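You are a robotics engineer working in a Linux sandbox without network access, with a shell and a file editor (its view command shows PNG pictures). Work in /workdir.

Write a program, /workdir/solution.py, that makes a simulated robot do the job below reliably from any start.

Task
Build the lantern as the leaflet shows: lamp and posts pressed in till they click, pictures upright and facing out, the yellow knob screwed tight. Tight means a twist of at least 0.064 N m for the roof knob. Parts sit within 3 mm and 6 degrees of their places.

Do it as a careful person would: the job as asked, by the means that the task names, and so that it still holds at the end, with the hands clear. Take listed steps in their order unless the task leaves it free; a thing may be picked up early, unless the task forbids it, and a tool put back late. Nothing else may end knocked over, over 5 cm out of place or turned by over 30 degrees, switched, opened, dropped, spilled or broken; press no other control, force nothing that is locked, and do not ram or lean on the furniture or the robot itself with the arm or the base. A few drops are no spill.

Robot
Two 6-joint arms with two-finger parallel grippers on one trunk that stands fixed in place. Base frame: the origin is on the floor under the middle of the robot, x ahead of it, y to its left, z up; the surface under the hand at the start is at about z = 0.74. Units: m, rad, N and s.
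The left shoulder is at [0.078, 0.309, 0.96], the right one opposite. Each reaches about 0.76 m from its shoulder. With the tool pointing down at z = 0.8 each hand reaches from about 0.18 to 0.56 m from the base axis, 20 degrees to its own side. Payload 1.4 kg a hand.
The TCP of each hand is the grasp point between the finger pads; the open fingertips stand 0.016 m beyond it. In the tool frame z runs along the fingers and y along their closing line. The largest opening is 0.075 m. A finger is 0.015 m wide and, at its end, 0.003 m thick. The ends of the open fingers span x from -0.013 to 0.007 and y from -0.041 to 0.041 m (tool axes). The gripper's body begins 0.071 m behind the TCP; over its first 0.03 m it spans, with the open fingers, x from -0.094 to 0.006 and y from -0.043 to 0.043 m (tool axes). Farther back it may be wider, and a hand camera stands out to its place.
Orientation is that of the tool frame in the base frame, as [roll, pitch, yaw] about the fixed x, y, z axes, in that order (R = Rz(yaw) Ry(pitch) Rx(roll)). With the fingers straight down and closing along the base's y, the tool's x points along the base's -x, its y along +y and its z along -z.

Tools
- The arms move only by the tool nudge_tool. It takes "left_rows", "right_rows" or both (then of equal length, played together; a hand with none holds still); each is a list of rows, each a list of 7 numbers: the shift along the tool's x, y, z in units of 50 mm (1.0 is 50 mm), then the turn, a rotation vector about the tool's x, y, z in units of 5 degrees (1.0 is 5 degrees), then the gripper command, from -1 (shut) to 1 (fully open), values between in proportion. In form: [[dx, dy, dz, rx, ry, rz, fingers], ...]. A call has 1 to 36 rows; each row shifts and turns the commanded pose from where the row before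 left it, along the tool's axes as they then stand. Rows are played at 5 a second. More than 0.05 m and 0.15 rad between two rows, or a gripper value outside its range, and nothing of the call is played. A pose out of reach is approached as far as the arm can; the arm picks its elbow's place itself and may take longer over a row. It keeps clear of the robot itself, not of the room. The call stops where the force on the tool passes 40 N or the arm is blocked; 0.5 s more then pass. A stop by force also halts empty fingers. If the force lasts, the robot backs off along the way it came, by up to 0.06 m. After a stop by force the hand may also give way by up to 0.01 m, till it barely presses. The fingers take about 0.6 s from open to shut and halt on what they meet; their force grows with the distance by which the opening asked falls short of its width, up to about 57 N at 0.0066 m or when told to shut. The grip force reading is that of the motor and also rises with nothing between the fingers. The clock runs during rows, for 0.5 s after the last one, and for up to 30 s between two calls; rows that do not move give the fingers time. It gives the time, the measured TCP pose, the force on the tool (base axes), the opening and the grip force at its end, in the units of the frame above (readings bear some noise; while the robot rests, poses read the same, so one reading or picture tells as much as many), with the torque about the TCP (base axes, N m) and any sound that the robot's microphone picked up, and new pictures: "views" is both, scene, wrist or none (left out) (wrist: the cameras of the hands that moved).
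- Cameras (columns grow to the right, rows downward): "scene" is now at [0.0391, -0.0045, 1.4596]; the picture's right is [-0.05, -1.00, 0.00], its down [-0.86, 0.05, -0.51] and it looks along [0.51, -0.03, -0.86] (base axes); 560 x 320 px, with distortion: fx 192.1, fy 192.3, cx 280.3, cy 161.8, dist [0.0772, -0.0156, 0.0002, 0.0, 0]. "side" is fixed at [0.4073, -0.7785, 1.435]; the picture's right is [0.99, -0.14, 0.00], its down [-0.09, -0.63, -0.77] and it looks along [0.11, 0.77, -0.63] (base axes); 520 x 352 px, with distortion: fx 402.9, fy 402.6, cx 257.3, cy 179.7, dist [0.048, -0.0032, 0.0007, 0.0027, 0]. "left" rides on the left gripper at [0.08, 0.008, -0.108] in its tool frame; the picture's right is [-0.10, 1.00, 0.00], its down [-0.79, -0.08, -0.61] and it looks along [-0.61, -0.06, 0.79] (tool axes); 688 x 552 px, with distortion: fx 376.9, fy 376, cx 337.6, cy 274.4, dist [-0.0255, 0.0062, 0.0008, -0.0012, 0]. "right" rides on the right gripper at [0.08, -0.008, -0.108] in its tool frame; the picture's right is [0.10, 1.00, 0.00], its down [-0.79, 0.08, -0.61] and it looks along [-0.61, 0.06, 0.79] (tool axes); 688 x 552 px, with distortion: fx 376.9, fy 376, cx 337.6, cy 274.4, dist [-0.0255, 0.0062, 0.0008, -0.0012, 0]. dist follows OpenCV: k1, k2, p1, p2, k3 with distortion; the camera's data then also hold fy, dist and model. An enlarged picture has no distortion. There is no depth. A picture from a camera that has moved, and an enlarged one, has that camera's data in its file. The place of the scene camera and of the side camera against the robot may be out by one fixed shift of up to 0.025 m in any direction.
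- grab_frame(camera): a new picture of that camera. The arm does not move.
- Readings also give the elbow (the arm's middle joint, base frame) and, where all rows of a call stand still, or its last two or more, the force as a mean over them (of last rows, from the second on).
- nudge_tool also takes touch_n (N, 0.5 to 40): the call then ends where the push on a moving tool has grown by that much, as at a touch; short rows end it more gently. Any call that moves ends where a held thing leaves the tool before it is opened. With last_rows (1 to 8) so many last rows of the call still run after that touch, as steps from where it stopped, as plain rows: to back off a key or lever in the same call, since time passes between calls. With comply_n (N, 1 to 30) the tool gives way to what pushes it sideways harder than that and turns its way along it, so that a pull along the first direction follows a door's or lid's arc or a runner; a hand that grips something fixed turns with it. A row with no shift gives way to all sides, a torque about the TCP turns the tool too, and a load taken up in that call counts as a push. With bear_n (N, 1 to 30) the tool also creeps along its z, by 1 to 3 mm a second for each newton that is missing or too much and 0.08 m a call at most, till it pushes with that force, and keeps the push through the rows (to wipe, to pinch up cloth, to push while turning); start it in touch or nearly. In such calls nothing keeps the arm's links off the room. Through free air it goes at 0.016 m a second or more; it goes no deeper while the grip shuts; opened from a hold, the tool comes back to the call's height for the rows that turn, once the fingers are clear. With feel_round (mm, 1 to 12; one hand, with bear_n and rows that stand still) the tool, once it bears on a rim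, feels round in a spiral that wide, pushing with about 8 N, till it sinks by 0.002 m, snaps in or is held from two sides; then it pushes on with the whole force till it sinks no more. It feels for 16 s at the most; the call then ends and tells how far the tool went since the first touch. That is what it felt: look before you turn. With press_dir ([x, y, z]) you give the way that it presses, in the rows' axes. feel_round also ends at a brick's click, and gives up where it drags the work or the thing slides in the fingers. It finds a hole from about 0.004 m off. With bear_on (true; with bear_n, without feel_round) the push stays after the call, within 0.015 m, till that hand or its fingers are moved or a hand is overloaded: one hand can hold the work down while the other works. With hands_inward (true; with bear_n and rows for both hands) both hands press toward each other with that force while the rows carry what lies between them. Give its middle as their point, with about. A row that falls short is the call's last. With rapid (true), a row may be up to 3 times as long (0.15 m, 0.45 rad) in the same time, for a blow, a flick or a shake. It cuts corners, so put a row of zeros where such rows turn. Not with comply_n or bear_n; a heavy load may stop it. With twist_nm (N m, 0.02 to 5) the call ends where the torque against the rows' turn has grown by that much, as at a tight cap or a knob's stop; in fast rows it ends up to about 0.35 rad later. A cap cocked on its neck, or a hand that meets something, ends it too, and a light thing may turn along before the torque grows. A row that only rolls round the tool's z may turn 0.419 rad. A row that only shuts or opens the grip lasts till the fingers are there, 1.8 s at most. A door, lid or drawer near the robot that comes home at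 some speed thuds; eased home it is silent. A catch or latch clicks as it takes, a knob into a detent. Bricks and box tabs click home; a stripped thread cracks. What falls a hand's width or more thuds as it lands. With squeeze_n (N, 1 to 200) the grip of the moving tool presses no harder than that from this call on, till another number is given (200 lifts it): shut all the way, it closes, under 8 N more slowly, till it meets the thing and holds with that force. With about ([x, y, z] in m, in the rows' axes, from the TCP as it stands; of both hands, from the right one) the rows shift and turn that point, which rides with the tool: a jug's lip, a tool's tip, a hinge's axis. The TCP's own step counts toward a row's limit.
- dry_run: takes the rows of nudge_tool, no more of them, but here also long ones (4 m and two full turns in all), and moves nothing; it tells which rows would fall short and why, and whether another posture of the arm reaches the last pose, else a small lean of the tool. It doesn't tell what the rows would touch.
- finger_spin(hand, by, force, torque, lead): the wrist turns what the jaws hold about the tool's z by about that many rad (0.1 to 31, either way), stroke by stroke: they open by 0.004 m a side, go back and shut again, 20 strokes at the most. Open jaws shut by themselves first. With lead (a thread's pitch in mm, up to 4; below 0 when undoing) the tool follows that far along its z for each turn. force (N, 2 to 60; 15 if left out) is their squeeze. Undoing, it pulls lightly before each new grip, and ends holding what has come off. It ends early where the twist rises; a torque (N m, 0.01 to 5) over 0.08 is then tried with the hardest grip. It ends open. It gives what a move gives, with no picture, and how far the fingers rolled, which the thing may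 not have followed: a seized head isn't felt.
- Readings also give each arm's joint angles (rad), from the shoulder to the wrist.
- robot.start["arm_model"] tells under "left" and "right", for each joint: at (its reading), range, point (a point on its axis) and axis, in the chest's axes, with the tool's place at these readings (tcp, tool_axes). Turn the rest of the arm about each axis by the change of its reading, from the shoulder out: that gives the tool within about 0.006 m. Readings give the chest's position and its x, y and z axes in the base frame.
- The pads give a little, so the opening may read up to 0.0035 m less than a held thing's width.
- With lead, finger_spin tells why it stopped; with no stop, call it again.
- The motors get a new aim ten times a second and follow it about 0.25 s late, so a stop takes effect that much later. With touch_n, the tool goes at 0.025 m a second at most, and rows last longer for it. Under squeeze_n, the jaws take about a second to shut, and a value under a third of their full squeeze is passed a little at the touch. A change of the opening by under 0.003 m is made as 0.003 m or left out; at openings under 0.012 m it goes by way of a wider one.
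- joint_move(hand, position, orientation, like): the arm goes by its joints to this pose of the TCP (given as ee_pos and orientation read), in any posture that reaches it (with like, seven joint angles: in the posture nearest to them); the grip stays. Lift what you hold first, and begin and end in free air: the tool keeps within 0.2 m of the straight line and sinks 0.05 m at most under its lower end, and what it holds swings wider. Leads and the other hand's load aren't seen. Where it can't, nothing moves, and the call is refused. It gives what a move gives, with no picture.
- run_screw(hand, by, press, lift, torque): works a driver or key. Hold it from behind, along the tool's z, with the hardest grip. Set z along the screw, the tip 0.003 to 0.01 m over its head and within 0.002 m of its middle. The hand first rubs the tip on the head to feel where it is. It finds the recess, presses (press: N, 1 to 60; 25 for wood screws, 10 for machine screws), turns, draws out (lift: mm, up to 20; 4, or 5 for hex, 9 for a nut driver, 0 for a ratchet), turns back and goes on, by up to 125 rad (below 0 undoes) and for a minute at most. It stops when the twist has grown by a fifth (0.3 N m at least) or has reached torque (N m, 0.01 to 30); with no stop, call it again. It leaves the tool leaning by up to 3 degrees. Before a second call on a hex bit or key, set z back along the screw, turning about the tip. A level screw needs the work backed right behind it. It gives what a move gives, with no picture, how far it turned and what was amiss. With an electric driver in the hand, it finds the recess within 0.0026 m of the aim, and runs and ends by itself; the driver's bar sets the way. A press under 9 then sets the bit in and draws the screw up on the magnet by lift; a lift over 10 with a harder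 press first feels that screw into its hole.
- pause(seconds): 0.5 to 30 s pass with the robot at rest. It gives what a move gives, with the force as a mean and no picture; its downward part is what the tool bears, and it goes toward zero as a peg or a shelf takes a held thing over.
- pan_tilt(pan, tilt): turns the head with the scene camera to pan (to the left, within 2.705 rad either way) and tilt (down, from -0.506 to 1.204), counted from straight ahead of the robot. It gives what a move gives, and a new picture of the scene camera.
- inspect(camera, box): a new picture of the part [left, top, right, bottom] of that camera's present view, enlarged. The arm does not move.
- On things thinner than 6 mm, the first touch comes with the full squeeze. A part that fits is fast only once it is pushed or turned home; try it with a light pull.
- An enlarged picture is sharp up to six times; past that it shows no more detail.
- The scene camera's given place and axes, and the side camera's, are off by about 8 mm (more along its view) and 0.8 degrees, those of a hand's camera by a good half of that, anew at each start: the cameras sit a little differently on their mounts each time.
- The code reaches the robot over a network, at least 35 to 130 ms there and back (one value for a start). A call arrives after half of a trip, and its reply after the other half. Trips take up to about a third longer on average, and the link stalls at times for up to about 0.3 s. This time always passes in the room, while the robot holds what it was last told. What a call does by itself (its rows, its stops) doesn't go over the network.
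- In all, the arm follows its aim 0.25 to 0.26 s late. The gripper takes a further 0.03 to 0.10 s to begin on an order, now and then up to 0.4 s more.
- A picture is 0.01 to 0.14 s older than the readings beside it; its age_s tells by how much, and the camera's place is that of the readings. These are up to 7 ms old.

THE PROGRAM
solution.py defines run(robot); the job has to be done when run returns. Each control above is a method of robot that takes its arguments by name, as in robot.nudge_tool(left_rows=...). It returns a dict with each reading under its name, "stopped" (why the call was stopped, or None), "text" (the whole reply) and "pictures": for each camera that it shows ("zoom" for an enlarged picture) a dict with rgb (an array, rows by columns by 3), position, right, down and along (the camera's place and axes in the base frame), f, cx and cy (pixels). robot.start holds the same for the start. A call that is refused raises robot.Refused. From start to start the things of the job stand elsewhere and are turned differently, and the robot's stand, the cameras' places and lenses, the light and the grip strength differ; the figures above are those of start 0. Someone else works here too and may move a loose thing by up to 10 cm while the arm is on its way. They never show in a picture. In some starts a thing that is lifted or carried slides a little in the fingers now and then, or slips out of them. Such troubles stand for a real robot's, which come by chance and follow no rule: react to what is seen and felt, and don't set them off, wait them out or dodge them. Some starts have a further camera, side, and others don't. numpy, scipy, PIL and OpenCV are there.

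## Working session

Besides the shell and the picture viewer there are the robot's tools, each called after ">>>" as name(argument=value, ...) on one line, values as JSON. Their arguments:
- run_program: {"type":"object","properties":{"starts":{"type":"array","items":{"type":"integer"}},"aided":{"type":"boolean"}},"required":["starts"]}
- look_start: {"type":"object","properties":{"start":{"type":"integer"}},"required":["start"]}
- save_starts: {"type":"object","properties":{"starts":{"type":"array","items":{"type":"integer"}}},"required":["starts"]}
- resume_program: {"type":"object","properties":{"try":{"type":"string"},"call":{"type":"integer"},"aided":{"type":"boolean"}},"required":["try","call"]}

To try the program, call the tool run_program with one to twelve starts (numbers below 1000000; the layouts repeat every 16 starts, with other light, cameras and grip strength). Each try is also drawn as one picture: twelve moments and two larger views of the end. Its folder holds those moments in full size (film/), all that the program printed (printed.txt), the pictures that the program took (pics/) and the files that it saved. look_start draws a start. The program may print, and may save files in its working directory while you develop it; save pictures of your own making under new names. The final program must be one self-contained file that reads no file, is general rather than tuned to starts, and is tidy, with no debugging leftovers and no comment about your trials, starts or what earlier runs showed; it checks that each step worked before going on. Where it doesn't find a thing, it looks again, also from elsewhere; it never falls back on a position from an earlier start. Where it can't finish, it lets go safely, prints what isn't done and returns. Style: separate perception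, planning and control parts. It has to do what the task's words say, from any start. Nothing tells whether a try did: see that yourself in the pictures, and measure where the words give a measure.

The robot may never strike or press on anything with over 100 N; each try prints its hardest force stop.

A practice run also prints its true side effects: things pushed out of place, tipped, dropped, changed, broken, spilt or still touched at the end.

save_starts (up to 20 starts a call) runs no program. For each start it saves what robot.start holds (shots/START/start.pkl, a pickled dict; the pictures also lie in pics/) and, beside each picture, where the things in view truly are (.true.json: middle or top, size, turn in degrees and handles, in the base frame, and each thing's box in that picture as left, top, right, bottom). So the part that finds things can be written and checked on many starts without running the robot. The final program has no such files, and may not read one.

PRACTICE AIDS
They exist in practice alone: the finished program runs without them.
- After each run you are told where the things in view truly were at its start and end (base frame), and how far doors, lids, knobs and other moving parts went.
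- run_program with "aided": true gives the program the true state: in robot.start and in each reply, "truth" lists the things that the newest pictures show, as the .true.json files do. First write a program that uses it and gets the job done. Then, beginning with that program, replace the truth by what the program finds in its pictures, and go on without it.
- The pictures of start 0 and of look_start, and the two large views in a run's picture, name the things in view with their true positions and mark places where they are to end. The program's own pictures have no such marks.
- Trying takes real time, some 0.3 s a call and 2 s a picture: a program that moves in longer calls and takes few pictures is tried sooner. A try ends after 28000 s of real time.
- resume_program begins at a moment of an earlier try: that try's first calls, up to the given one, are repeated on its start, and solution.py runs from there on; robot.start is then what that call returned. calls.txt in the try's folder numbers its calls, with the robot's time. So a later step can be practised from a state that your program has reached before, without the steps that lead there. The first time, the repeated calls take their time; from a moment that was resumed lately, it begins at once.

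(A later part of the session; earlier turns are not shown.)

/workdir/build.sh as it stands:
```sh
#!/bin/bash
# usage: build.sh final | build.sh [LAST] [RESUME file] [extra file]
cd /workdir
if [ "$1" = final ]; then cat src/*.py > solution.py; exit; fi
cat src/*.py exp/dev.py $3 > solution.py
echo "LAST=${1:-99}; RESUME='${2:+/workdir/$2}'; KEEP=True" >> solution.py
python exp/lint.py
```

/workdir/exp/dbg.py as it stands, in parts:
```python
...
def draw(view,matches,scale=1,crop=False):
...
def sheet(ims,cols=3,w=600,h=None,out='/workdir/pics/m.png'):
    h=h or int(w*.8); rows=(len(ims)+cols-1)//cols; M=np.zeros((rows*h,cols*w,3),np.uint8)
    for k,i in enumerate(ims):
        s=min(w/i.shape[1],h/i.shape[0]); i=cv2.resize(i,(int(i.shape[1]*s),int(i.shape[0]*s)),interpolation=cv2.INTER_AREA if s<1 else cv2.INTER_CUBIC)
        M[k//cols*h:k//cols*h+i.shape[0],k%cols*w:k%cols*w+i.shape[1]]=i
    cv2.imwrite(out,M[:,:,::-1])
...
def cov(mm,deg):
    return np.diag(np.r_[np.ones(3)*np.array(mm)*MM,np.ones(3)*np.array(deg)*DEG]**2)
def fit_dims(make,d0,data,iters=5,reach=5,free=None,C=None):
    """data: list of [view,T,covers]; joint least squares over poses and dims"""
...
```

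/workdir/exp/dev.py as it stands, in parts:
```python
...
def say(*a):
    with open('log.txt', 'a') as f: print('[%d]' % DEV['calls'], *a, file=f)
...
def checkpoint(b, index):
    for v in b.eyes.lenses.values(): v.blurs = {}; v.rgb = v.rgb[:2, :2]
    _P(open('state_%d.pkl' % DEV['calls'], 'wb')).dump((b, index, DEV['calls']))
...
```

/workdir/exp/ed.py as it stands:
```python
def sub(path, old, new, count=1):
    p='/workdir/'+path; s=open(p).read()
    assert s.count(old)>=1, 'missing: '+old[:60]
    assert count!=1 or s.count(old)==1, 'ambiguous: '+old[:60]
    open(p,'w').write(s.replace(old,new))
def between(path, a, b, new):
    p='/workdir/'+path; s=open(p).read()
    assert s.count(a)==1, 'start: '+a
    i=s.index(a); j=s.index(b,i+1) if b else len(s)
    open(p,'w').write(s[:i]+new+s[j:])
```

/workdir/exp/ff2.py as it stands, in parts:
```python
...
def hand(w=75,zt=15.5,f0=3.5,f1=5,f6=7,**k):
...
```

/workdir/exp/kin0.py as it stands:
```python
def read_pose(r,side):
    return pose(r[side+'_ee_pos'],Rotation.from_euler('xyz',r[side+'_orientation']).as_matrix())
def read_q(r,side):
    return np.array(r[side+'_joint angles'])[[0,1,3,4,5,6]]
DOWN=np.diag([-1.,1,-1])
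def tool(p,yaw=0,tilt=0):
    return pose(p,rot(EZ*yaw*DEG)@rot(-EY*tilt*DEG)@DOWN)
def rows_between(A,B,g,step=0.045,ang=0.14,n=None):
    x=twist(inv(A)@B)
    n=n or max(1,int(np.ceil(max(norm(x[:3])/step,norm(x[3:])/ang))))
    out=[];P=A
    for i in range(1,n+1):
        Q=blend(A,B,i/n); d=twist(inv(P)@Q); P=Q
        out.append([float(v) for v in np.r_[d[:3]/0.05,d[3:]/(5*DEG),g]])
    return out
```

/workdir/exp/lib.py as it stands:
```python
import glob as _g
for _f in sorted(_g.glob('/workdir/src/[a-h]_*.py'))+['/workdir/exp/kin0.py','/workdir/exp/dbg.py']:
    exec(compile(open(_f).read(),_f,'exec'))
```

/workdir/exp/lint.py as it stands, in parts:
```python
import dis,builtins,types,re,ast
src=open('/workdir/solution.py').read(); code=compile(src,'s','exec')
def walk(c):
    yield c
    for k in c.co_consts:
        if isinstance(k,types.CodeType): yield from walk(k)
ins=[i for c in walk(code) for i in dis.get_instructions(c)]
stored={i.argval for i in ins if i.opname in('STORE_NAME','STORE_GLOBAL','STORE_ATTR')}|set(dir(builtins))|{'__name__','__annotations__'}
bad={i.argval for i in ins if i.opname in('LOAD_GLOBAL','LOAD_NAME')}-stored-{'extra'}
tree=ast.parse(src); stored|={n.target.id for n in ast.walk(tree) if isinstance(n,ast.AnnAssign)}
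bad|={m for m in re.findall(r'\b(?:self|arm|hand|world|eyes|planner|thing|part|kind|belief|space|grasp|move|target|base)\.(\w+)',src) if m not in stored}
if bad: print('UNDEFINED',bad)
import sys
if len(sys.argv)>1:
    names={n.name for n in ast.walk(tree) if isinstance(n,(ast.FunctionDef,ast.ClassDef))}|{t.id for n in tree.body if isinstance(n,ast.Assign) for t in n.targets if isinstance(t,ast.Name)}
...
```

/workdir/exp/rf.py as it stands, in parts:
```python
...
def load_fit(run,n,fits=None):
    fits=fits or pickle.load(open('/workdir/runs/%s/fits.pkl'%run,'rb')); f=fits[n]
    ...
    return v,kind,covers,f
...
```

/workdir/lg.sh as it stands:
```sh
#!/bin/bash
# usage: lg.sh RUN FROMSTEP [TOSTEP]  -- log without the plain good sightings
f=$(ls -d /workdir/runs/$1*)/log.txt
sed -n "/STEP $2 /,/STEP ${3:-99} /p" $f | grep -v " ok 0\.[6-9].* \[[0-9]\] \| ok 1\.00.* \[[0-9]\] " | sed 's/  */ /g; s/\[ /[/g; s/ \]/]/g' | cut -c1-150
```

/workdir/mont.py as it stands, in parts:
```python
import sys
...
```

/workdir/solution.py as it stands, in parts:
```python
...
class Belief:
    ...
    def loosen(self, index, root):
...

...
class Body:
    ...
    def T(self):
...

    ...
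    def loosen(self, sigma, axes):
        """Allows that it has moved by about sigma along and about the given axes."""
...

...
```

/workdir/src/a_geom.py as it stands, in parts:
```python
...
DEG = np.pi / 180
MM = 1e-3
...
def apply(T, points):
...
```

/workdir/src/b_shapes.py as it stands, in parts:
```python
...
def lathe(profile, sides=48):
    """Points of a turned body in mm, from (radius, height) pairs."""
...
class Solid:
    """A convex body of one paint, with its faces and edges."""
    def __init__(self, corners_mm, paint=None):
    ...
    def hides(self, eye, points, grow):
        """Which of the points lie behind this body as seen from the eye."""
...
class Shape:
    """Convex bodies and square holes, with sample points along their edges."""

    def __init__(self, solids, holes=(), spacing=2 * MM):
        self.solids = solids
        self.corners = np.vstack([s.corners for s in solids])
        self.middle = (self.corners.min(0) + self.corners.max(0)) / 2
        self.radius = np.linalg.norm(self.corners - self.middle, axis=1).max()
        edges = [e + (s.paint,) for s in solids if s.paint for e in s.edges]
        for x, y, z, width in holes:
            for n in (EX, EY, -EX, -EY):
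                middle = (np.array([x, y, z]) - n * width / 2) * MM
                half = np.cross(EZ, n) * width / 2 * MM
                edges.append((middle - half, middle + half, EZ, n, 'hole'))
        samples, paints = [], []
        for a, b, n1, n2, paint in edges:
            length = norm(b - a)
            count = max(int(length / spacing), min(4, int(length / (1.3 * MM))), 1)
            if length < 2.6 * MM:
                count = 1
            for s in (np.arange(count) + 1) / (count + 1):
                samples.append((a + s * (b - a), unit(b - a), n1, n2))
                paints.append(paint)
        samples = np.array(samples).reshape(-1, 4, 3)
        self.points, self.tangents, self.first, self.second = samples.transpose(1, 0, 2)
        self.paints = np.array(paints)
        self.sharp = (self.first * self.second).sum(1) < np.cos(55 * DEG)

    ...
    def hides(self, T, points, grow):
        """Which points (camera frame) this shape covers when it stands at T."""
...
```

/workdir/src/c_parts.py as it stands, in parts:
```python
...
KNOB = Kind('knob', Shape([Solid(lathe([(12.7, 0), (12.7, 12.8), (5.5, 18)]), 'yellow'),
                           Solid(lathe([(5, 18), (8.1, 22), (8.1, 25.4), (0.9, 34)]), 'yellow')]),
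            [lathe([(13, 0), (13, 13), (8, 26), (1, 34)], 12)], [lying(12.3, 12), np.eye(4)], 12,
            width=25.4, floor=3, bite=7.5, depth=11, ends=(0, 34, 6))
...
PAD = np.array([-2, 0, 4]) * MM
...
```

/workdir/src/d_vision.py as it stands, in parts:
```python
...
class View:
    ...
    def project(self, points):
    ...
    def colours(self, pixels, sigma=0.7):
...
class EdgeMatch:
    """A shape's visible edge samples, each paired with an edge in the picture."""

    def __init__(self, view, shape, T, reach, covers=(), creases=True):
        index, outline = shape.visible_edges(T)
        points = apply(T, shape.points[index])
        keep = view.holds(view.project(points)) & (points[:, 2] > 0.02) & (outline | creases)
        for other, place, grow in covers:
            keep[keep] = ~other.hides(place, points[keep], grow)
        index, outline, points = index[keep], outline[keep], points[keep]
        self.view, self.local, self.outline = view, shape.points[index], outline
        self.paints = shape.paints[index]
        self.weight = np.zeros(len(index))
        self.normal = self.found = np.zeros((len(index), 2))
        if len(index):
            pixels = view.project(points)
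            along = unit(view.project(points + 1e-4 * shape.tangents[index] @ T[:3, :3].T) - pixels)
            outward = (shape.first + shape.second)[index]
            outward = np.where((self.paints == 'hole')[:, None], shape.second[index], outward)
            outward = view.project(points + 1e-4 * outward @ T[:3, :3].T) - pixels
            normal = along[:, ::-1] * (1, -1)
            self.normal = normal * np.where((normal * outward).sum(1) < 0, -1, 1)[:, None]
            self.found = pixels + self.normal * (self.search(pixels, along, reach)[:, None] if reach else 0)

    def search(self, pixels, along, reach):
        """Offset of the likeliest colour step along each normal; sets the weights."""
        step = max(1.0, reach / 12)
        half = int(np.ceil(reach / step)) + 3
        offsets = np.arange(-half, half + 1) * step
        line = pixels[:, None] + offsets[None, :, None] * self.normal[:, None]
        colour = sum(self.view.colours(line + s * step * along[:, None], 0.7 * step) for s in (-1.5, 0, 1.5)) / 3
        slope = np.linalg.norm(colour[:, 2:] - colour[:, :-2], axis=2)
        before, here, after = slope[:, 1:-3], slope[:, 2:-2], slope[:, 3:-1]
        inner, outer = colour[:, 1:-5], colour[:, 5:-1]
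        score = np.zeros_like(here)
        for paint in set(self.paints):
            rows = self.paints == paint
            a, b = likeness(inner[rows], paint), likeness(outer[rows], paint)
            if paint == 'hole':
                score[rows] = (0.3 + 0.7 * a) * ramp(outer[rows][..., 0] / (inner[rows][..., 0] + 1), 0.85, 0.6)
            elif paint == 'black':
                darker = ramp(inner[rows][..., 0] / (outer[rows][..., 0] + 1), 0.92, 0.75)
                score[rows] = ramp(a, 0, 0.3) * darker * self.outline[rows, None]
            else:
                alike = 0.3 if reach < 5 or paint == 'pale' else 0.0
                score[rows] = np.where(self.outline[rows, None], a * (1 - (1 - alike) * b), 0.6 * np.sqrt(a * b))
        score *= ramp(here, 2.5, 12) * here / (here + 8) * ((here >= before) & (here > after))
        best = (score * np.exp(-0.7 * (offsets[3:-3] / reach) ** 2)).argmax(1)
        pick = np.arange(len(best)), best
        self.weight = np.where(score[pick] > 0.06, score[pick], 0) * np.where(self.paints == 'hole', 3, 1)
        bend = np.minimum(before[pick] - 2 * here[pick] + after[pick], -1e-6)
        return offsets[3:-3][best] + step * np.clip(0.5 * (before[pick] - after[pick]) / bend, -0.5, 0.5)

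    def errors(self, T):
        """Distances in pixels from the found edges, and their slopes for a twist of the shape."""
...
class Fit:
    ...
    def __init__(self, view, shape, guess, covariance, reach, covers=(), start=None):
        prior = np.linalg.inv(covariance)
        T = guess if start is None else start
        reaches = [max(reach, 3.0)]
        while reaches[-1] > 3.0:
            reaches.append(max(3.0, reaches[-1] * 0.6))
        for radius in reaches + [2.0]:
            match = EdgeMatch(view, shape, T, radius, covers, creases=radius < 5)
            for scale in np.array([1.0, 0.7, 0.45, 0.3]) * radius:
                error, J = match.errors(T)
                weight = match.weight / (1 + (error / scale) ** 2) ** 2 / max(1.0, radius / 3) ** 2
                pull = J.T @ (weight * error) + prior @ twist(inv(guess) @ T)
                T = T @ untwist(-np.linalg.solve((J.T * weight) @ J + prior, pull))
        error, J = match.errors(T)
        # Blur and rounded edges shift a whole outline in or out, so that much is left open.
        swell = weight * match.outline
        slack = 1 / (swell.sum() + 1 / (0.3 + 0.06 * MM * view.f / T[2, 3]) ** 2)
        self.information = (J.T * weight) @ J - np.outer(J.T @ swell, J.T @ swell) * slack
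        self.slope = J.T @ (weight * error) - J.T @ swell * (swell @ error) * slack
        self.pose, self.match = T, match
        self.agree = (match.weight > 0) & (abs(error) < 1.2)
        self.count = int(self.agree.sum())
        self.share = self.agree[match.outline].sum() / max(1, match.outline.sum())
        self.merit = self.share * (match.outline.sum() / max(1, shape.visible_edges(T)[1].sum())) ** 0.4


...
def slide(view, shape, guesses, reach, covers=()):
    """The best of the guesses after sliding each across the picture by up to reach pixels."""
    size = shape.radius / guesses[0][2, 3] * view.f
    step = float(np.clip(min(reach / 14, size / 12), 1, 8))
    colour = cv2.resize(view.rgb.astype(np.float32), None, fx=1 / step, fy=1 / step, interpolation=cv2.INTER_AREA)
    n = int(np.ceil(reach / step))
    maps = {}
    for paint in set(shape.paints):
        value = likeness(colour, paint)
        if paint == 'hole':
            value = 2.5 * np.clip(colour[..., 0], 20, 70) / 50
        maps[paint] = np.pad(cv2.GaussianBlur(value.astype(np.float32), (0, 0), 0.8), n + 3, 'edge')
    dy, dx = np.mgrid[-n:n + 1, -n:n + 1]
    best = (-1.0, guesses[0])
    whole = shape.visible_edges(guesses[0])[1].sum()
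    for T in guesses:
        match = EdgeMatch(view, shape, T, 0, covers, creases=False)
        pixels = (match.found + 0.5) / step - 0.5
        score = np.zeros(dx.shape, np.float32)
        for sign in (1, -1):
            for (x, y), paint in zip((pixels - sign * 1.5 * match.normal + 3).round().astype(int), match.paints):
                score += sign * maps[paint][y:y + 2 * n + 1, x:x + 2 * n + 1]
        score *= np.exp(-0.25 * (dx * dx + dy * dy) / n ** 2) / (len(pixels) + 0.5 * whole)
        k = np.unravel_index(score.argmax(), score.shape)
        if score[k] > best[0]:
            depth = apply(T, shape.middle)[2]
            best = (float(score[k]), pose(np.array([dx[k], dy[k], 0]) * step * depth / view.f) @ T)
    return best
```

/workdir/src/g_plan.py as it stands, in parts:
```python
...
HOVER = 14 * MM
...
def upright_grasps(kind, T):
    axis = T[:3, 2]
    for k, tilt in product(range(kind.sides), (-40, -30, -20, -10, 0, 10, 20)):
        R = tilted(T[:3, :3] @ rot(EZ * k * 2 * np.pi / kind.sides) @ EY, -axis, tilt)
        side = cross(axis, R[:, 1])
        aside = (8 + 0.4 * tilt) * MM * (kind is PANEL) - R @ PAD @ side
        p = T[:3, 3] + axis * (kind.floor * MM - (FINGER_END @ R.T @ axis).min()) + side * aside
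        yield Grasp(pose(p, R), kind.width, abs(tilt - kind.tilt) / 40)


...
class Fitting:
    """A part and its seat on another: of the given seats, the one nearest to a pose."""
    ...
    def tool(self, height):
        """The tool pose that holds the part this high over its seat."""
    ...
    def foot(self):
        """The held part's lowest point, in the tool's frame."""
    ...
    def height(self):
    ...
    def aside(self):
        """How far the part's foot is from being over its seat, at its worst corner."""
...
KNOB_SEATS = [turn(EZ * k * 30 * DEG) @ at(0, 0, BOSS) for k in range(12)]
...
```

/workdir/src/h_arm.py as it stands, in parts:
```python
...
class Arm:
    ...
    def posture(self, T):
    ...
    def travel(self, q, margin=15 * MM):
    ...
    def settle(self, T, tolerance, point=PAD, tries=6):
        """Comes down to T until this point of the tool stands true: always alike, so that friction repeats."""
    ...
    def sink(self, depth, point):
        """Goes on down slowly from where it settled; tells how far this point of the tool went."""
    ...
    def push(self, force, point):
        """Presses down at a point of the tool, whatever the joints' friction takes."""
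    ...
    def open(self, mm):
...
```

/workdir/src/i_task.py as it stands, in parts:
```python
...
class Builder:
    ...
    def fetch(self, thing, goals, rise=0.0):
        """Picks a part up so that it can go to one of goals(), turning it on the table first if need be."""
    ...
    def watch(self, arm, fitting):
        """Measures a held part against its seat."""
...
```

```bash
cd /workdir && ./lg.sh 028 9 | sed 's/aside \([0-9.]*\) .*/\1/' | grep -v "settle\|^\[[0-9]*\] push" | head -90
```

```text
[242] STEP 9 panel 1 real 376s
[243] PLAN panel from [498. -277.3 788.8] right w3 c=0.5 tilt -10 yaw 90 -> [278.3 -65.7 766.] 0.2s
[255] closed 2.5
[257] width 2.3 [5.8 -0.2 73.5]
[259] v005 right panel ok 0.89/138 [106, 3] [-1.3 -1.2 -0.8] [1.1 -0.9 -0.3]
[259] watch [-0.2 -0.1 103. 0.4 -1.2 -0.4] 0.3
[266] watch [0.8 2.4 98.2 0.6 0.1 -0.9] 3.0
[270] watch [-0.2 -0.2 93.6 -0.1 0.1 -0.6] 0.6
[271] sunk 6.1
[273] watch [-1.4 -0.4 81.6 -0.3 1.1 -0.5] 1.4
[275] watch [-1.4 -0.6 39. -0. 0.1 -0.4] 1.4
[277] v025 right panel NOT SEEN 1.00/19 [] [0. 0. -0.2] [0. -0. -0.]
[277] watch [-1.9 -0.6 4.1 0.1 0. -0.2] 1.9
[283] left [True, True] [-1.3 -0.3 2.8 0.2 -1.9 -0.3]
[283] STEP 10 panel 2 real 491s
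[284] PLAN panel from [498.9 -386.5 788.9] right w3 c=0.5 tilt -10 yaw -90 -> [323.9 -135.8 766.] 0.1s
[295] closed 2.5
[297] width 2.5 [8.1 -0. 74.8]
[300] watch [1.5 -1.1 104.9 -0.3 -0.3 -0.4] 1.5
[302] watch [-0.3 -0.1 94.8 -0.2 0.1 -0.6] 0.4
[303] sunk 6.5
[305] watch [1.7 -0.1 83. -0.1 -0.4 -0.6] 1.8
[307] watch [1.4 0.2 38.5 -0.1 -0.1 -0.] 1.4
[309] v051 right panel NOT SEEN 1.00/16 [] [-0. 0. 0.1] [-0. 0. 0.1]
[309] v052 right base ok 0.85/104 [15] [1.8 0.3 -0.9] [-0.5 0.9 -0.2]
[309] v054 right post ok 0.89/256 [34] [-0.5 0.6 -0.4] [0.4 -0.2 1.7]
[309] watch [1.8 -0.1 0.9 -0.1 -0.4 0.2] 1.8
[315] left [True, True] [-0.1 -0.2 0.3 0. -0.2 0.2]
[315] STEP 11 panel 3 real 568s
[316] PLAN panel from [558.6 -276.5 789.] right w3 c=1.0 tilt -10 yaw 90 -> [266. -123.4 766.] 0.1s
[326] closed 2.5
[328] width 2.5 [5.6 0.2 76.3]
[330] watch [-0.7 0. 105.8 -0. -0.2 -0.4] 0.7
[334] watch [-0.6 0.3 94.8 0.2 -0.1 -0.4] 0.6
[335] sunk 5.5
[337] watch [0.5 0.7 84.2 0.4 -0.1 -0.2] 0.9
[339] v075 right post NOT SEEN 0.83/15 [] [0. -0.1 -0.1] [-0. 0. 0.]
[339] watch [0.4 -0.1 39.8 -0.1 -0.2 -0.4] 0.4
[341] v077 right panel NOT SEEN 0.90/17 [] [-0. -0.1 0.2] [-0. -0. 0.1]
[341] v079 right post NOT SEEN 0.00/0 [] [0. 0. 0.] [0. 0. 0.]
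[341] watch [0.5 -0.2 0.1 -0.2 -0.2 -0.] 0.5
[347] left [True, True] [-0.2 0.2 -0. -0.1 -0.4 0.1]
[347] STEP 12 panel 4 real 647s
[348] PLAN panel from [559.1 -386. 789.] right w3 c=1.3 tilt -20 yaw -90 -> [336.8 -77.6 765.9] 0.1s
[359] closed 2.5
[361] width 2.5 [23.1 0.1 69.9]
[364] watch [4.8 1.2 108.2 0.1 -0.8 -0.9] 4.9
[369] watch [-0.6 0.5 94.7 0.1 0.1 -0.7] 1.0
[373] v098 right post ok 0.98/145 [13] [-1.2 -0.5 -0.2] [-0.3 0.6 0.5]
[373] watch [0.2 -0.4 94.9 -0.2 0. -0.4] 0.7
[374] sunk 5.7
[376] watch [0.9 -0.4 83.7 -0.2 -0.1 -0.4] 0.9
[378] v106 right post ok 0.84/230 [34] [-0.7 0.9 -0.7] [0.4 -0.1 2.1]
[378] watch [1.1 -0.4 39.6 -0. 0.2 -0.3] 1.1
[380] v107 right panel NOT SEEN 1.00/15 [] [-0. -0. 0.1] [-0. -0. 0.1]
[380] v110 right post ok 0.93/265 [40] [-0.5 0.5 -0.2] [0.1 -0.3 1.9]
[380] watch [0.6 -0.1 1. 0.2 -0.1 -0.2] 0.6
[386] left [True, True] [0. -0.4 0.2 0.2 -0.1 0.]
[386] STEP 13 the roof real 760s
[388] PLAN roof from [353.5 -305.7 772.7] right w26 c=0.3 tilt -20 yaw -4 -> [300.9 -99.4 850.] 0.1s
[399] closed 25.3
[401] width 25.3 [14.7 -0.1 54.4]
[403] v119 right base NOT SEEN 0.00/0 [] [0. 0. 0.] [0. 0. 0.]
[404] watch [3.4 -2.5 24.5 0.1 -0.6 -0.4] 3.8
[407] v123 right base NOT SEEN 0.00/0 [] [0. 0. 0.] [0. 0. 0.]
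[408] watch [-0.4 0.2 11.2 0.1 0.2 -0.1] 0.5
[409] sunk 6.5
[411] v127 right base NOT SEEN 0.00/0 [] [0. 0. 0.] [0. 0. 0.]
[412] watch [-0.9 -0.2 2.4 0.1 0.2 -0.2] 1.1
[418] v130 right base NOT SEEN 0.00/0 [] [0. 0. 0.] [0. 0. 0.]
[418] left [None, True] [-0.1 -0.5 2.3 0. -0.4 -0.2]
[418] STEP 14 standing the knob up real 820s
[419] PLAN knob from [602.1 275.4 752.3] left w25 c=0.9 tilt -47 yaw -33 -> [310. 170. 740.] 0.3s
[423] v133 left knob NOT SEEN 0.34/34 [] [-0.1 0.3 -0.1] [-1.1 0.6 0.7]
[423] SETBACK the knob is not where it was
```

```bash
cd /workdir && R=runs/028_start0 && python mont.py 3 520 $R/v005* $R/v025* $R/v030* $R/v054* $R/v126* $R/v133*; ls $R/v030* $R/v126*
```

```text
runs/028_start0/v030_right_panel.jpg
runs/028_start0/v126_right_roof.jpg
```

View /workdir/pics/m.png

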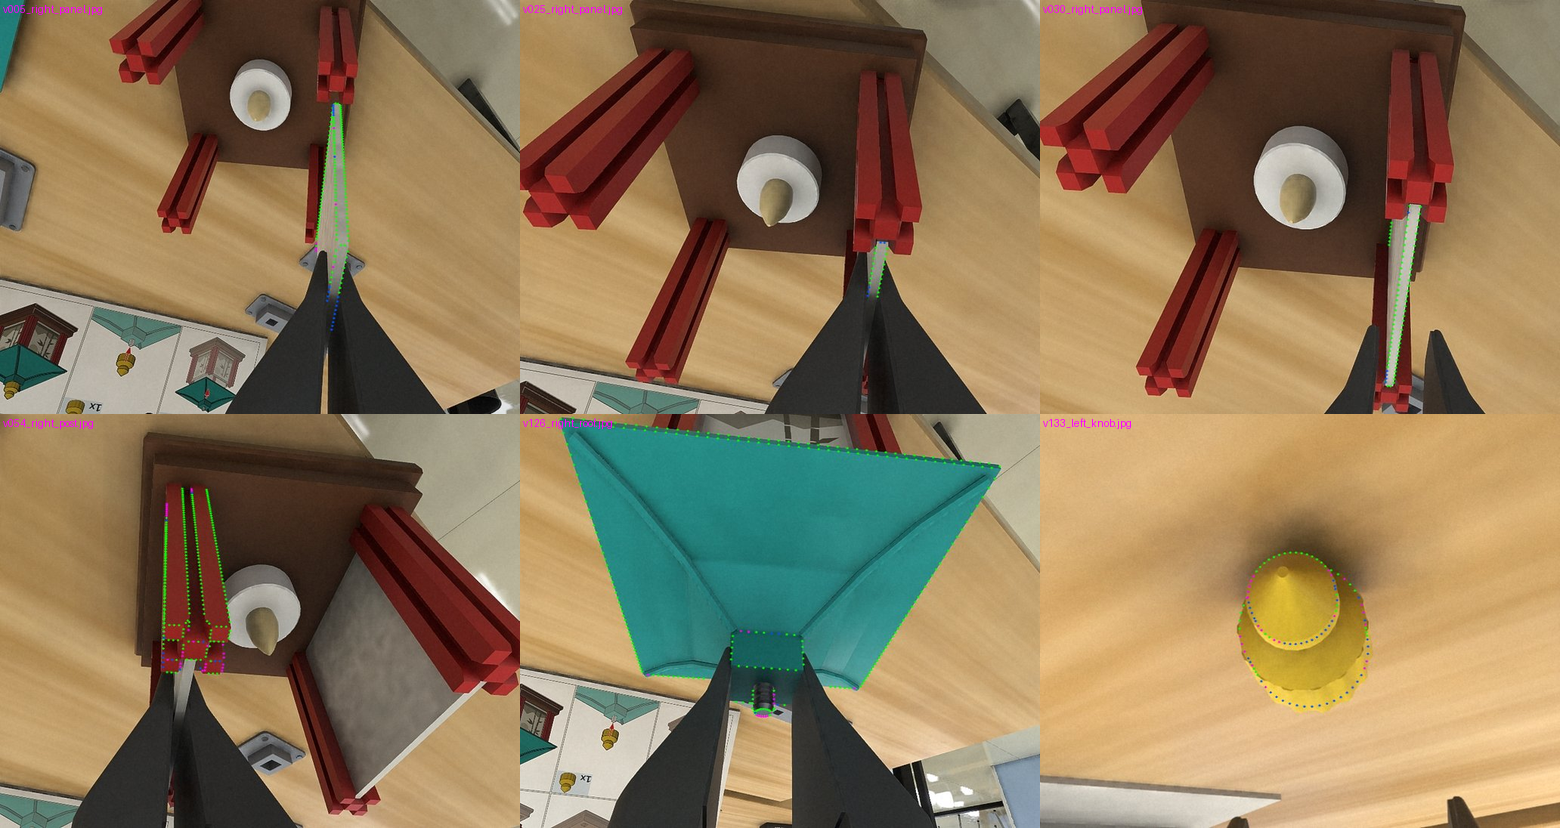

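```bash
cd /workdir && cat > /tmp/e.py <<'EOF'
exec(open('/workdir/exp/ed.py').read())
V='src/d_vision.py'
between(V,"        reaches = [max(reach, 3.0)]","                pull = ","""        grain = max(1.0, shape.roughness * view.f / apply(T, shape.middle)[2])
        reaches = [max(reach / grain, 3.0)]
        while reaches[-1] > 3.0:
            reaches.append(max(3.0, reaches[-1] * 0.6))
        for radius in np.array(reaches + [2.0]) * grain:
            match = EdgeMatch(view, shape, T, radius, covers, fine=radius < 5 * grain)
            for scale in np.array([1.0, 0.7, 0.45, 0.3]) * radius:
                error, J = match.errors(T)
                weight = match.weight / (1 + (error / scale) ** 2) ** 2 / max(grain, radius / 3) ** 2
""")
sub(V,"(abs(error) < 1.2)","(abs(error) < 1.2 * grain)")
sub(V,"def __init__(self, view, shape, T, reach, covers=(), creases=True):","def __init__(self, view, shape, T, reach, covers=(), fine=False):")
sub(V,"(outline | creases)","(outline | fine)")
sub(V,"self.search(pixels, along, reach)[:, None]","self.search(pixels, along, reach, fine)[:, None]")
sub(V,"def search(self, pixels, along, reach):","def search(self, pixels, along, reach, fine):")
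sub(V,"0.3 if reach < 5 or paint","0.3 if fine or paint")
sub(V,"covers, creases=False)","covers)")
sub('src/b_shapes.py',"""holes=(), spacing=2 * MM):
        self.solids = solids""","""holes=(), spacing=2 * MM, roughness=0.15 * MM):
        self.solids, self.roughness = solids, roughness""")
sub('src/c_parts.py',"(0.9, 34)]), 'yellow')]),","(0.9, 34)]), 'yellow')], roughness=0.4 * MM),")
EOF
python /tmp/e.py; cat exp/rf.py exp/dims.py; ls runs/028*/state*; head -3 runs/028*/calls.txt; tail -1 runs/028*/calls.txt
```

```text
# offline re-fitting of saved fits
exec(open('/workdir/exp/lib.py').read())
def load_fit(run,n,fits=None):
    fits=fits or pickle.load(open('/workdir/runs/%s/fits.pkl'%run,'rb')); f=fits[n]
    v=View.__new__(View); v.camera=f['camera']; v.f=f['f']; v.centre=f['centre']; v.pose=f['pose']; v.blurs={}
    v.rgb=cv2.imdecode(np.fromfile('/workdir/runs/%s/s%03d.bin'%(run,f['shot']),np.uint8),1); v.size=np.array(v.rgb.shape[1::-1])
    covers=[(eval(n),T,g) for n,T,g in f['covers']]
    kind=next((k for k in globals().values() if isinstance(k,Kind) and k.name==f['tag'].replace('find','')),None)
    return v,kind,covers,f
def refit(run,ns=None,show=False,cols=3,w=460):
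    fits=pickle.load(open('/workdir/runs/%s/fits.pkl'%run,'rb')); ims=[]
    for n in ns or fits:
        if 'guess' not in fits[n] or fits[n]['tag']=='fingers': continue
        v,k,cv,f=load_fit(run,n,fits)
        fit=Eyes.fit(None,v,k.shape,f['guess'],f['cov'],cv)
        R=(v.pose@fit.pose)[:3,:3]; d=twist(inv(f['result'])@fit.pose)
        print(n,v.camera,k.name,'%.2f/%d'%(fit.share,fit.count),R@d[:3]/MM,R@d[3:]/DEG)
        ims.append(draw(v,[(fit.match,fit.pose)]))
    if show: sheet(ims,cols,w)
exec(open('/workdir/exp/rf.py').read())
def collect(K,runs,least=.7):
    data=[]
    for run in runs:
        fits=pickle.load(open('/workdir/runs/%s/fits.pkl'%run,'rb'))
        for n,f in fits.items():
            if f['tag']==K.name and f['camera']!='scene':
                v,k,cv,f=load_fit(run,n,fits); fit=Eyes.fit(None,v,k.shape,f['guess'],f['cov'],cv)
                if fit.share>least: data.append([v,fit.pose,cv])
    return data
if __name__=='__main__':
  data=collect(BASE,('012_start0','017_start0','019_start0'))
  for d in data: d[1][:3,3]*=42/42.9
  def make(w1,w2,h1,h2,c,d0,d1,r):
    return Shape([Solid(block(w1,w1,(-h1,0)),'brown'),Solid(rounded(block(w2,w2,(-h2,-h1)),r),'brown')],[(0,0,0,d0)]+[(a*c,b*c,0,d1) for a in (-1,1) for b in (-1,1)],2*MM)
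  d0=dict(w1=111.7,w2=121,h1=14,h2=26,c=42,d0=12.7,d1=10.7,r=2)
  print(len(data)); d=fit_dims(make,d0,data,7,5,['w1','w2','h1','h2','r','d0','d1'])
  sh=make(**d); ims=[draw(v,[(EdgeMatch(v,sh,T,2,cv),T)],2,True) for v,T,cv in [data[i] for i in (6,18)]]
  data=collect(POST,('012_start0','019_start0'),.85)
  def make(w,g,gt,lead,core,ct,top,peg,ch,pe):
    ribs = [moved(block((g, w), (g, w), (0, top - lead)) + block((gt, w), (gt, w), (0, top)), mirror=(a, b, 1)) for a in (-1, 1) for b in (-1, 1)]
    c = block(core, core, (0, top - lead)) + block(ct, ct, (0, top))
    p = block(peg, peg, (top-104+ch, 0)) + block(pe, pe, (top-104, 0))
    return Shape([Solid(corners, 'red') for corners in ribs + [c, p]])
  print(len(data)); d=fit_dims(make,dict(w=8,g=1.85,gt=3.35,lead=3,core=9.4,ct=6.5,top=92,peg=10,ch=1.3,pe=7.4),data,7,6)
  sh=make(**d); ims+=[draw(v,[(EdgeMatch(v,sh,T,2,cv),T)],3,True)[-300:] for v,T,cv in [data[i] for i in (1,-1)]]
  sheet(ims,2,600)
runs/028_start0/state_242.pkl
runs/028_start0/state_283.pkl
runs/028_start0/state_315.pkl
runs/028_start0/state_347.pkl
runs/028_start0/state_386.pkl
runs/028_start0/state_418.pkl
1 1.1 s pause
2 1.9 s joint_move
3 5.9 s nudge_tool
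423 857.8 s inspect
```

```bash
cd /workdir && cat > /tmp/e.py <<'EOF'
exec(open('/workdir/exp/ed.py').read())
G='src/g_plan.py'
sub(G,"product(range(kind.sides), (-40, -30, -20, -10, 0, 10, 20)):","product(range(kind.sides), (0,) if kind is KNOB else (-40, -30, -20, -10, 0, 10, 20)):")
sub(G,"- R @ PAD @ side\n","- R @ PAD @ side * (kind is not KNOB)\n")
EOF
python /tmp/e.py; cat > exp/x2.py <<'EOF'
def extra(b):
    w=b.world; part,target=w.knob,w.roof
    arm, goal = b.fetch(part, lambda: [target.T @ seat for seat in KNOB_SEATS], 11*MM)
    f=Fitting(part,target,KNOB_SEATS,goal)
    arm.travel(arm.posture(f.tool(f.entry + HOVER))); b.watch(arm,f)
    for _ in range(4):
        arm.settle(f.tool(f.entry+3*MM), 0.7 * MM, f.foot()); b.watch(arm,f)
        if f.aside()<1*MM: break
    checkpoint(b,15)
    say('sunk',arm.sink(f.height()-f.entry+4*MM,f.foot())/MM); b.watch(arm,f)
    for force in (3,5): arm.push(force,f.foot())
    arm.hand.loosen(); b.watch(arm,f); checkpoint(b,15)
EOF
./build.sh 15 runs/028_start0/state_418.pkl exp/x2.py
```

```text
(no output)
```

>>> resume_program(try="028_start0", call=418)

```text
start 0: the program ran to its end; ended at 968 s after 58 calls; force stops 0; side effects: ln finial is still touched; picture: runs/029_start0/film.png
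truly, at the start (base frame, m): lantern base middle [0.39, -0.094, 0.753], turned 53.0 degrees; picture panel middle [0.5, -0.28, 0.789], turned -90.0 degrees; picture panel middle [0.56, -0.28, 0.789], turned -90.0 degrees; picture panel middle [0.5, -0.39, 0.789], turned -90.0 degrees; picture panel middle [0.56, -0.39, 0.789], turned -90.0 degrees; lantern roof middle [0.356, -0.31, 0.772], turned -94.0 degrees; corner post middle [0.53, 0.195, 0.798], turned -90.0 degrees; corner post middle [0.53, 0.145, 0.798], turned -90.0 degrees; corner post middle [0.53, 0.095, 0.798], turned -90.0 degrees; corner post middle [0.53, 0.045, 0.798], turned -90.0 degrees; candle lamp middle [0.374, 0.146, 0.758], turned -130.0 degrees; roof knob middle [0.608, 0.269, 0.752], turned 148.0 degrees
truly, at the end (base frame, m): lantern base middle [0.304, -0.104, 0.753], turned 32.0 degrees; picture panel middle [0.281, -0.068, 0.811], turned -148.0 degrees; picture panel middle [0.268, -0.126, 0.811], turned -58.0 degrees; picture panel middle [0.326, -0.139, 0.811], turned 33.0 degrees; picture panel middle [0.339, -0.081, 0.811], turned 122.0 degrees; lantern roof middle [0.304, -0.103, 0.883], turned -58.0 degrees; corner post middle [0.291, -0.162, 0.806], turned -146.0 degrees; corner post middle [0.362, -0.117, 0.806], turned -147.0 degrees; corner post middle [0.246, -0.091, 0.806], turned 123.0 degrees; corner post middle [0.317, -0.046, 0.806], turned -147.0 degrees; candle lamp middle [0.304, -0.104, 0.783], turned 122.0 degrees; roof knob middle [0.303, -0.103, 0.929], turned 80.0 degrees; leaflet middle [0.73, -0.107, 0.873], turned -74.0 degrees
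END real 512s cpu 4s
```

```bash
cd /workdir && cut -c1-150 runs/029*/log.txt | sed 's/  */ /g'
```

```text
[418] STEP 14 standing the knob up real 391s
[419] v001 scene knob ok 0.81/82 [1] [-0.3 0. 0. ] [-1.9 0.8 -0.1]
[419] PLAN knob from [602.1 275.3 752.3] left w25 c=0.9 tilt -47 yaw -33 -> [310. 170. 740.] 0.4s
[423] v002 left knob ok 0.63/64 [0] [-0.2 0.2 0.1] [-1.3 1. 0.3]
[425] settle [2. 1.7] [ 0.5 -1.6 0.8] [ 0. -0.4 -0.2]
[428] settle [2. 0.5] [-0.3 0.4 -0.5] [-0.1 0.2 -0.1]
[429] v003 left knob ok 0.76/85 [1] [-1. 0.7 0.2] [-5.1 3.9 0.5]
[431] closed 24.7
[433] v004 left knob ok 0.56/53 [7] [-1.1 0. 0.4] [-2.3 -1. 1.8]
[433] width 24.7 [-4.5 -0.6 16.1]
[436] v005 left knob NOT SEEN 0.52/48 [] [0.2 0.1 0.4] [ 0.8 -0.1 0.7]
[437] v006 left knob NOT SEEN 0.52/49 [] [-0.4 0.6 1.8] [2.3 0.1 0.2]
[437] width 24.7 [-4.5 -0.6 16.1]
[438] settle [1.1] [ 0.1 -2.1 -0.2] [-0.1 -0.3 -0.2]
[443] v007 left knob NOT SEEN 0.35/39 [] [0.2 3.6 0.3] [-0.1 0. 4.1]
[443] ALL DONE
[446] v008 find scene knob 0.68/70 [309.4 169.8 759.2] yaw 6 tilt 1
[446] PLAN knob from [310.1 170.2 756.7] right w25 c=2.1 tilt -0 yaw -55 -> [ 300.8 -100.1 906.3] 0.1s
[450] v009 right knob ok 0.57/58 [3] [ 1.3 -0.8 0.6] [0.2 0. 0.7]
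[453] settle [1.2 2.8 1.4] [0.7 1.1 2.4] [ 0.5 0.1 -1.2]
[456] settle [1. 1.2] [-0.5 1.1 1.2] [-0.1 -0.5 -0.3]
[457] v010 right knob NOT SEEN 0.53/59 [] [ 0.6 -0.8 1.5] [ 0.5 0.3 -0.3]
[459] closed 23.8
[461] v011 right knob NOT SEEN 0.49/41 [] [ 1.1 -0.5 1.6] [ 0.5 0.5 -0.3]
[462] v012 right knob ok 0.65/62 [4] [-3.2 2.7 6.3] [ 1.8 1.4 13.7]
[462] width 23.8 [ 3.8 1. 13.2]
[464] v013 right knob ok 0.76/65 [10] [-1.1 -0.1 0.7] [ 0.2 0.2 -11.3]
[464] v014 right roof ok 0.96/179 [4] [-0.8 2.3 0.3] [0.2 0.3 0.1]
[464] watch [ 0.7 2.2 25.4 -0.4 0.5 -9.2] aside 4.3 [ 0.3 0.4 0.6 0.7 0.6 10.4]
[469] settle [1.6 1.6 0.7 0.7 0.2] [ 0.2 0. -0.5] [-0.1 0.2 -0.4]
[470] v015 right knob ok 0.62/52 [3] [-0.4 -0.1 0.3] [-0. 0.1 -3.1]
[470] v016 right roof ok 0.97/170 [1] [-0.3 0.1 0. ] [-0. 0.2 -0.1]
[470] watch [-0.2 0.4 13.4 -0.1 0.1 -0.5] aside 0.5 [ 0.3 0.4 0.6 0.7 0.6 10.2]
[471] sunk 4.020429866984698
[472] v017 right knob NOT SEEN 0.55/46 [] [-0.2 -0.3 0.1] [-0.2 0.2 1.5]
[472] v018 right roof ok 0.96/165 [18] [-0.5 1. -0.1] [0. 0.1 0.1]
[473] v019 right knob ok 0.82/79 [2] [-2.9 1.8 4. ] [-1.5 -1.3 -0.8]
[473] watch [-0.2 -1.5 13.3 1.7 -0.7 0.7] aside 1.7 [ 0.3 0.8 1.1 0.9 0.6 10.7]
[474] push 3 [-1.3 0.9 -1.9]
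[475] push 5 [-0. 0. -0.5]
[476] v020 right knob ok 0.86/82 [1] [-0.5 0.4 0.6] [ 0.3 0.4 -0.3]
[476] v021 right roof ok 0.92/159 [18] [-0.3 -0.6 -0.1] [-0.9 -0.4 0.3]
[476] watch [-0.7 -3. 11.6 0.6 -0.2 0.5] aside 3.1 [ 0.2 0.6 0.9 0.7 0.5 10. ]
```

```bash
cd /workdir && R=runs/029_start0 && python mont.py 4 400 $R/v003* $R/v004* $R/v007* $R/v009* $R/v011* $R/v012* $R/v015* $R/v020*
```

```text
(no output)
```

View /workdir/pics/m.png

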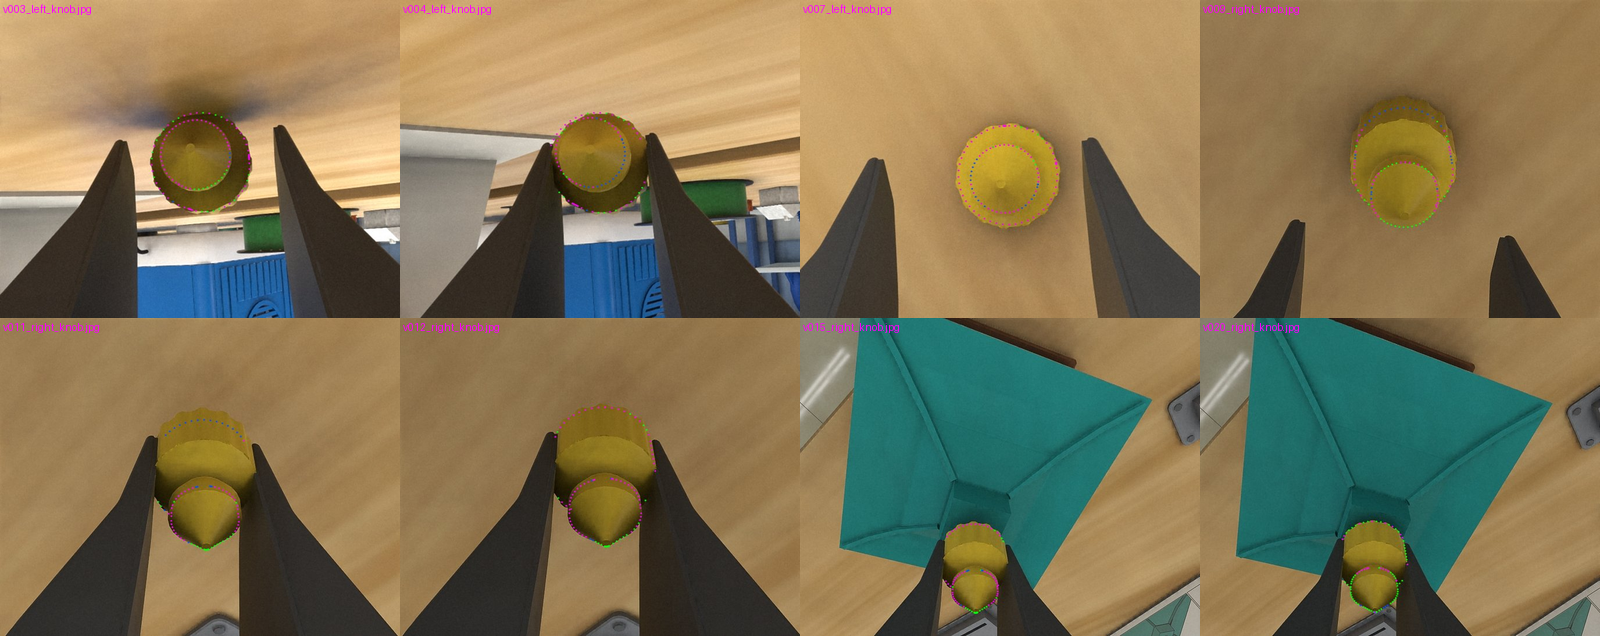

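```bash
cd /workdir && grep -n "def fit_dims" -A32 exp/lib.py; grep -n "^def " exp/lib.py; cat > /tmp/a.py <<'EOF'
__name__='x'
exec(open('/workdir/exp/dims.py').read())
ims=[]
for n in (3,9,12):
    v,k,cv,f=load_fit('029_start0',n); T=f['result']; c=v.project(apply(T,k.shape.middle)).astype(int)
    im=v.rgb[c[1]-150:c[1]+150,c[0]-120:c[0]+120].astype(float)
    ims.append(cv2.resize(np.clip((im-20)*1.6,0,255).astype(np.uint8),None,fx=2,fy=2,interpolation=cv2.INTER_CUBIC)); print(v.f/T[2,3])
cv2.imwrite('/workdir/pics/m.png',np.hstack(ims)[:,:,::-1])
EOF
python /tmp/a.py
```

```text
6094.319759944022
6316.8379997674665
6564.427100877701
```

View /workdir/pics/m.png

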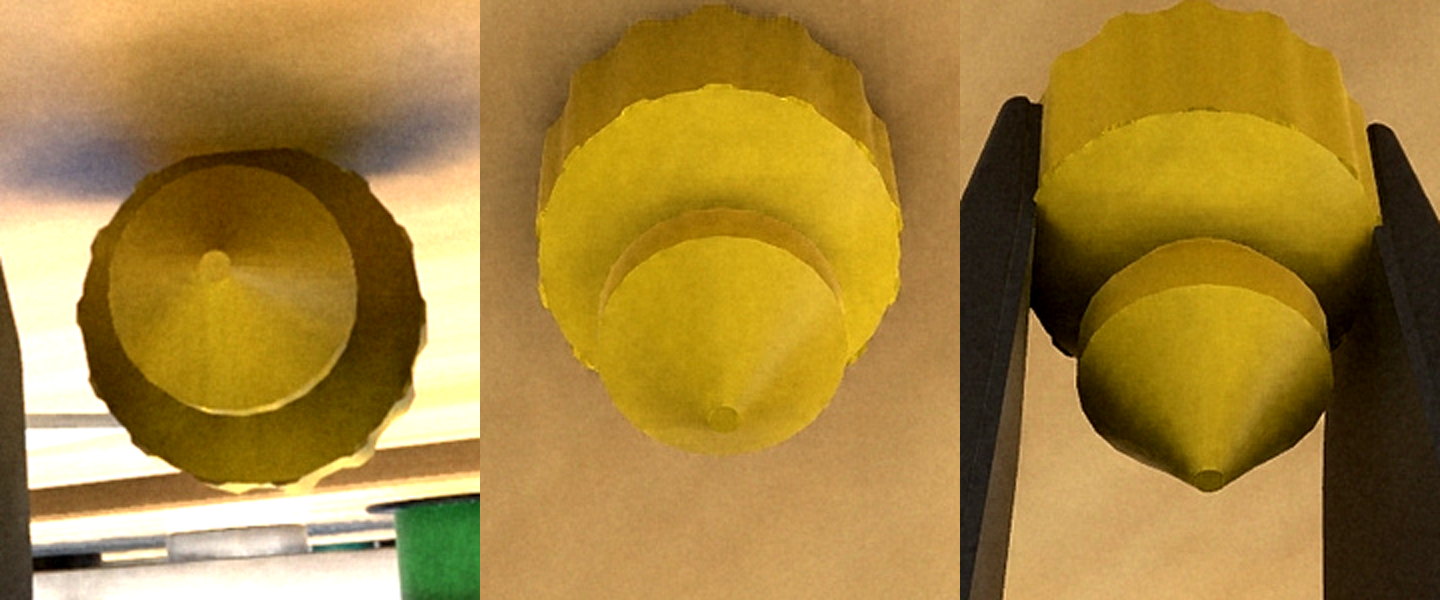

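```bash
cd /workdir && cat exp/lib.py; grep -n "def fit_dims" -A26 exp/*.py | cut -d- -f3- | cut -c1-220; grep -h "^def " exp/dbg.py exp/tw.py
```

```text
import glob as _g
for _f in sorted(_g.glob('/workdir/src/[a-h]_*.py'))+['/workdir/exp/kin0.py','/workdir/exp/dbg.py']:
    exec(compile(open(_f).read(),_f,'exec'))
exp/dbg.py:24:def fit_dims(make,d0,data,iters=5,reach=5,free=None,C=None):
    """data: list of [view,T,covers]; joint least squares over poses and dims"""
    d=dict(d0); keys=free or list(d)
    for it in range(iters):
        sh=make(**d); r=max(2,reach*.65**it); H=np.eye(len(keys))*0.5; g=np.zeros(len(keys))
        shs=[make(**{**d,k:d[k]+1e-3}) for k in keys]
        from scipy.spatial import cKDTree
        dP=[]
        for s2 in shs:
            dist,j=cKDTree(s2.points).query(sh.points); dP.append(np.where(dist[:,None]<1e-5,(s2.points[j]-sh.points)/1e-3,0))
        tree=cKDTree(sh.points); keep=[]
        for item in data:
            v,T,cv=item
            m=EdgeMatch(v,sh,T,r,cv); e,J=m.errors(T); w=m.weight/(1+(e/(r*.4))**2)**2
            idx=tree.query(m.local)[1]
            Jd=np.array([(J[:,:3]*p[idx]).sum(1) for p in dP]).T
            A=(J.T*w)@J+np.linalg.inv(C if C is not None else cov(3,1)); B=(J.T*w)@Jd; a=J.T@(w*e)
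            H+=(Jd.T*w)@Jd-B.T@np.linalg.solve(A,B); g+=Jd.T@(w*e)-B.T@np.linalg.solve(A,a); keep.append((A,B,a))
        dd=-np.linalg.solve(H,g)
        for item,(A,B,a) in zip(data,keep): item[1]=item[1]@untwist(-np.linalg.solve(A,a+B@dd))
        for k,x in zip(keys,dd): d[k]+=x
    sd=np.sqrt(np.diag(np.linalg.inv(H)))*.5
    print({k:'%.2f+-%.2f'%(d[k],s) for k,s in zip(keys,sd)})
    return d
def draw(view,matches,scale=1,crop=False):
def sheet(ims,cols=3,w=600,h=None,out='/workdir/pics/m.png'):
def load_view(f,cam='x'):
def cov(mm,deg):
def fit_dims(make,d0,data,iters=5,reach=5,free=None,C=None):
def truth_world(k):
def show(m,w=None):
```

```bash
cd /workdir && cat > /tmp/e.py <<'EOF'
exec(open('/workdir/exp/ed.py').read())
sub('src/b_shapes.py',"roughness=0.15 * MM):","roughness=0.15 * MM, crease=55 * DEG):")
sub('src/b_shapes.py',"< np.cos(55 * DEG)","< np.cos(crease)")
sub('src/d_vision.py',"""        self.share = self.agree[match.outline].sum() / max(1, match.outline.sum())
""","""        rim = match.outline & ~shape.hides(T, 2 * apply(T, match.local), -0.1 * MM)
        self.share = self.agree[rim].sum() / max(1, rim.sum())
""")
sub('exp/dbg.py',"m=EdgeMatch(v,sh,T,r,cv);","m=EdgeMatch(v,sh,T,r,cv,True);")
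sub('exp/dbg.py',"r=max(2,reach*.65**it)","r=max(2*max(1,sh.roughness*6000),reach*.75**it)")
EOF
python /tmp/e.py; cat > /tmp/a.py <<'EOF'
__name__='x'
exec(open('/workdir/exp/dims.py').read())
np.set_printoptions(precision=2,suppress=True)
data=[]
for run,n in [('029_start0',n) for n in (2,3,4,7,9,10,12,13,20)]:
    v,k,cv,f=load_fit(run,n); data.append([v,f['result'],cv])
def make(r0,r1,h1,rb,hb0,hb1,rt,H):
    return Shape([Solid(lathe([(r0,0),(r1,h1),(5.5,18)]),'yellow'),Solid(lathe([(5,18),(rb,hb0),(rb,hb1),(rt,H)]),'yellow')],roughness=.4*MM,crease=33*DEG)
d0=dict(r0=12.7,r1=12.7,h1=12.8,rb=8.1,hb0=22,hb1=25.4,rt=.9,H=34)
T0=[d[1].copy() for d in data]
d=fit_dims(make,d0,data,10,16,['r0','r1','h1','rb','hb0','hb1'],cov(3,3))
sh=make(**d)
for (v,T,cv),t in zip(data,T0):
    m=EdgeMatch(v,sh,T,0,cv); o=v.colours(m.found+6*m.normal); i=v.colours(m.found-6*m.normal); low=m.local[:,2]<1e-3
    print((T-t)[:3,3]/MM, np.median(i[low],0),np.median(o[low],0))
sheet([draw(v,[(EdgeMatch(v,sh,T,4,cv,True),T)],2,True) for v,T,cv in data[:8]],4,380)
EOF
python /tmp/a.py 2>&1 | grep -v Warn
```

```text
{'r0': '11.78+-0.03', 'r1': '12.18+-0.02', 'h1': '13.64+-0.04', 'rb': '7.92+-0.02', 'hb0': '21.83+-0.04', 'hb1': '25.58+-0.02'}
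[ 1.24  3.93 -9.52] [232.8  196.59  71.51] [234.43 193.5  135.51]
[ 0.38  0.43 -7.12] [94.31 76.91 19.27] [213.13 178.94 115.86]
[ 0.99  0.71 -6.69] [66.44 54.37 14.15] [151.12 139.03 118.82]
[ -0.1    0.77 -14.57] [189.81 159.07  39.23] [131.51 103.2   67.76]
[ -0.46   1.3  -17.43] [105.14  80.68  25.  ] [104.16  81.8   51.03]
[ -0.3   -1.93 -13.37] [84.87 64.76 16.38] [85.01 65.68 38.31]
[-0.07 -0.32 -6.4 ] [129.65 101.28  27.99] [133.15 106.14  68.52]
[ 0.15 -0.29 -5.76] [139.88 119.57  35.75] [31.01 85.61 84.89]
[ 0.09 -0.48 -3.16] [131.92 114.12  33.27] [17.22 57.03 52.81]
```

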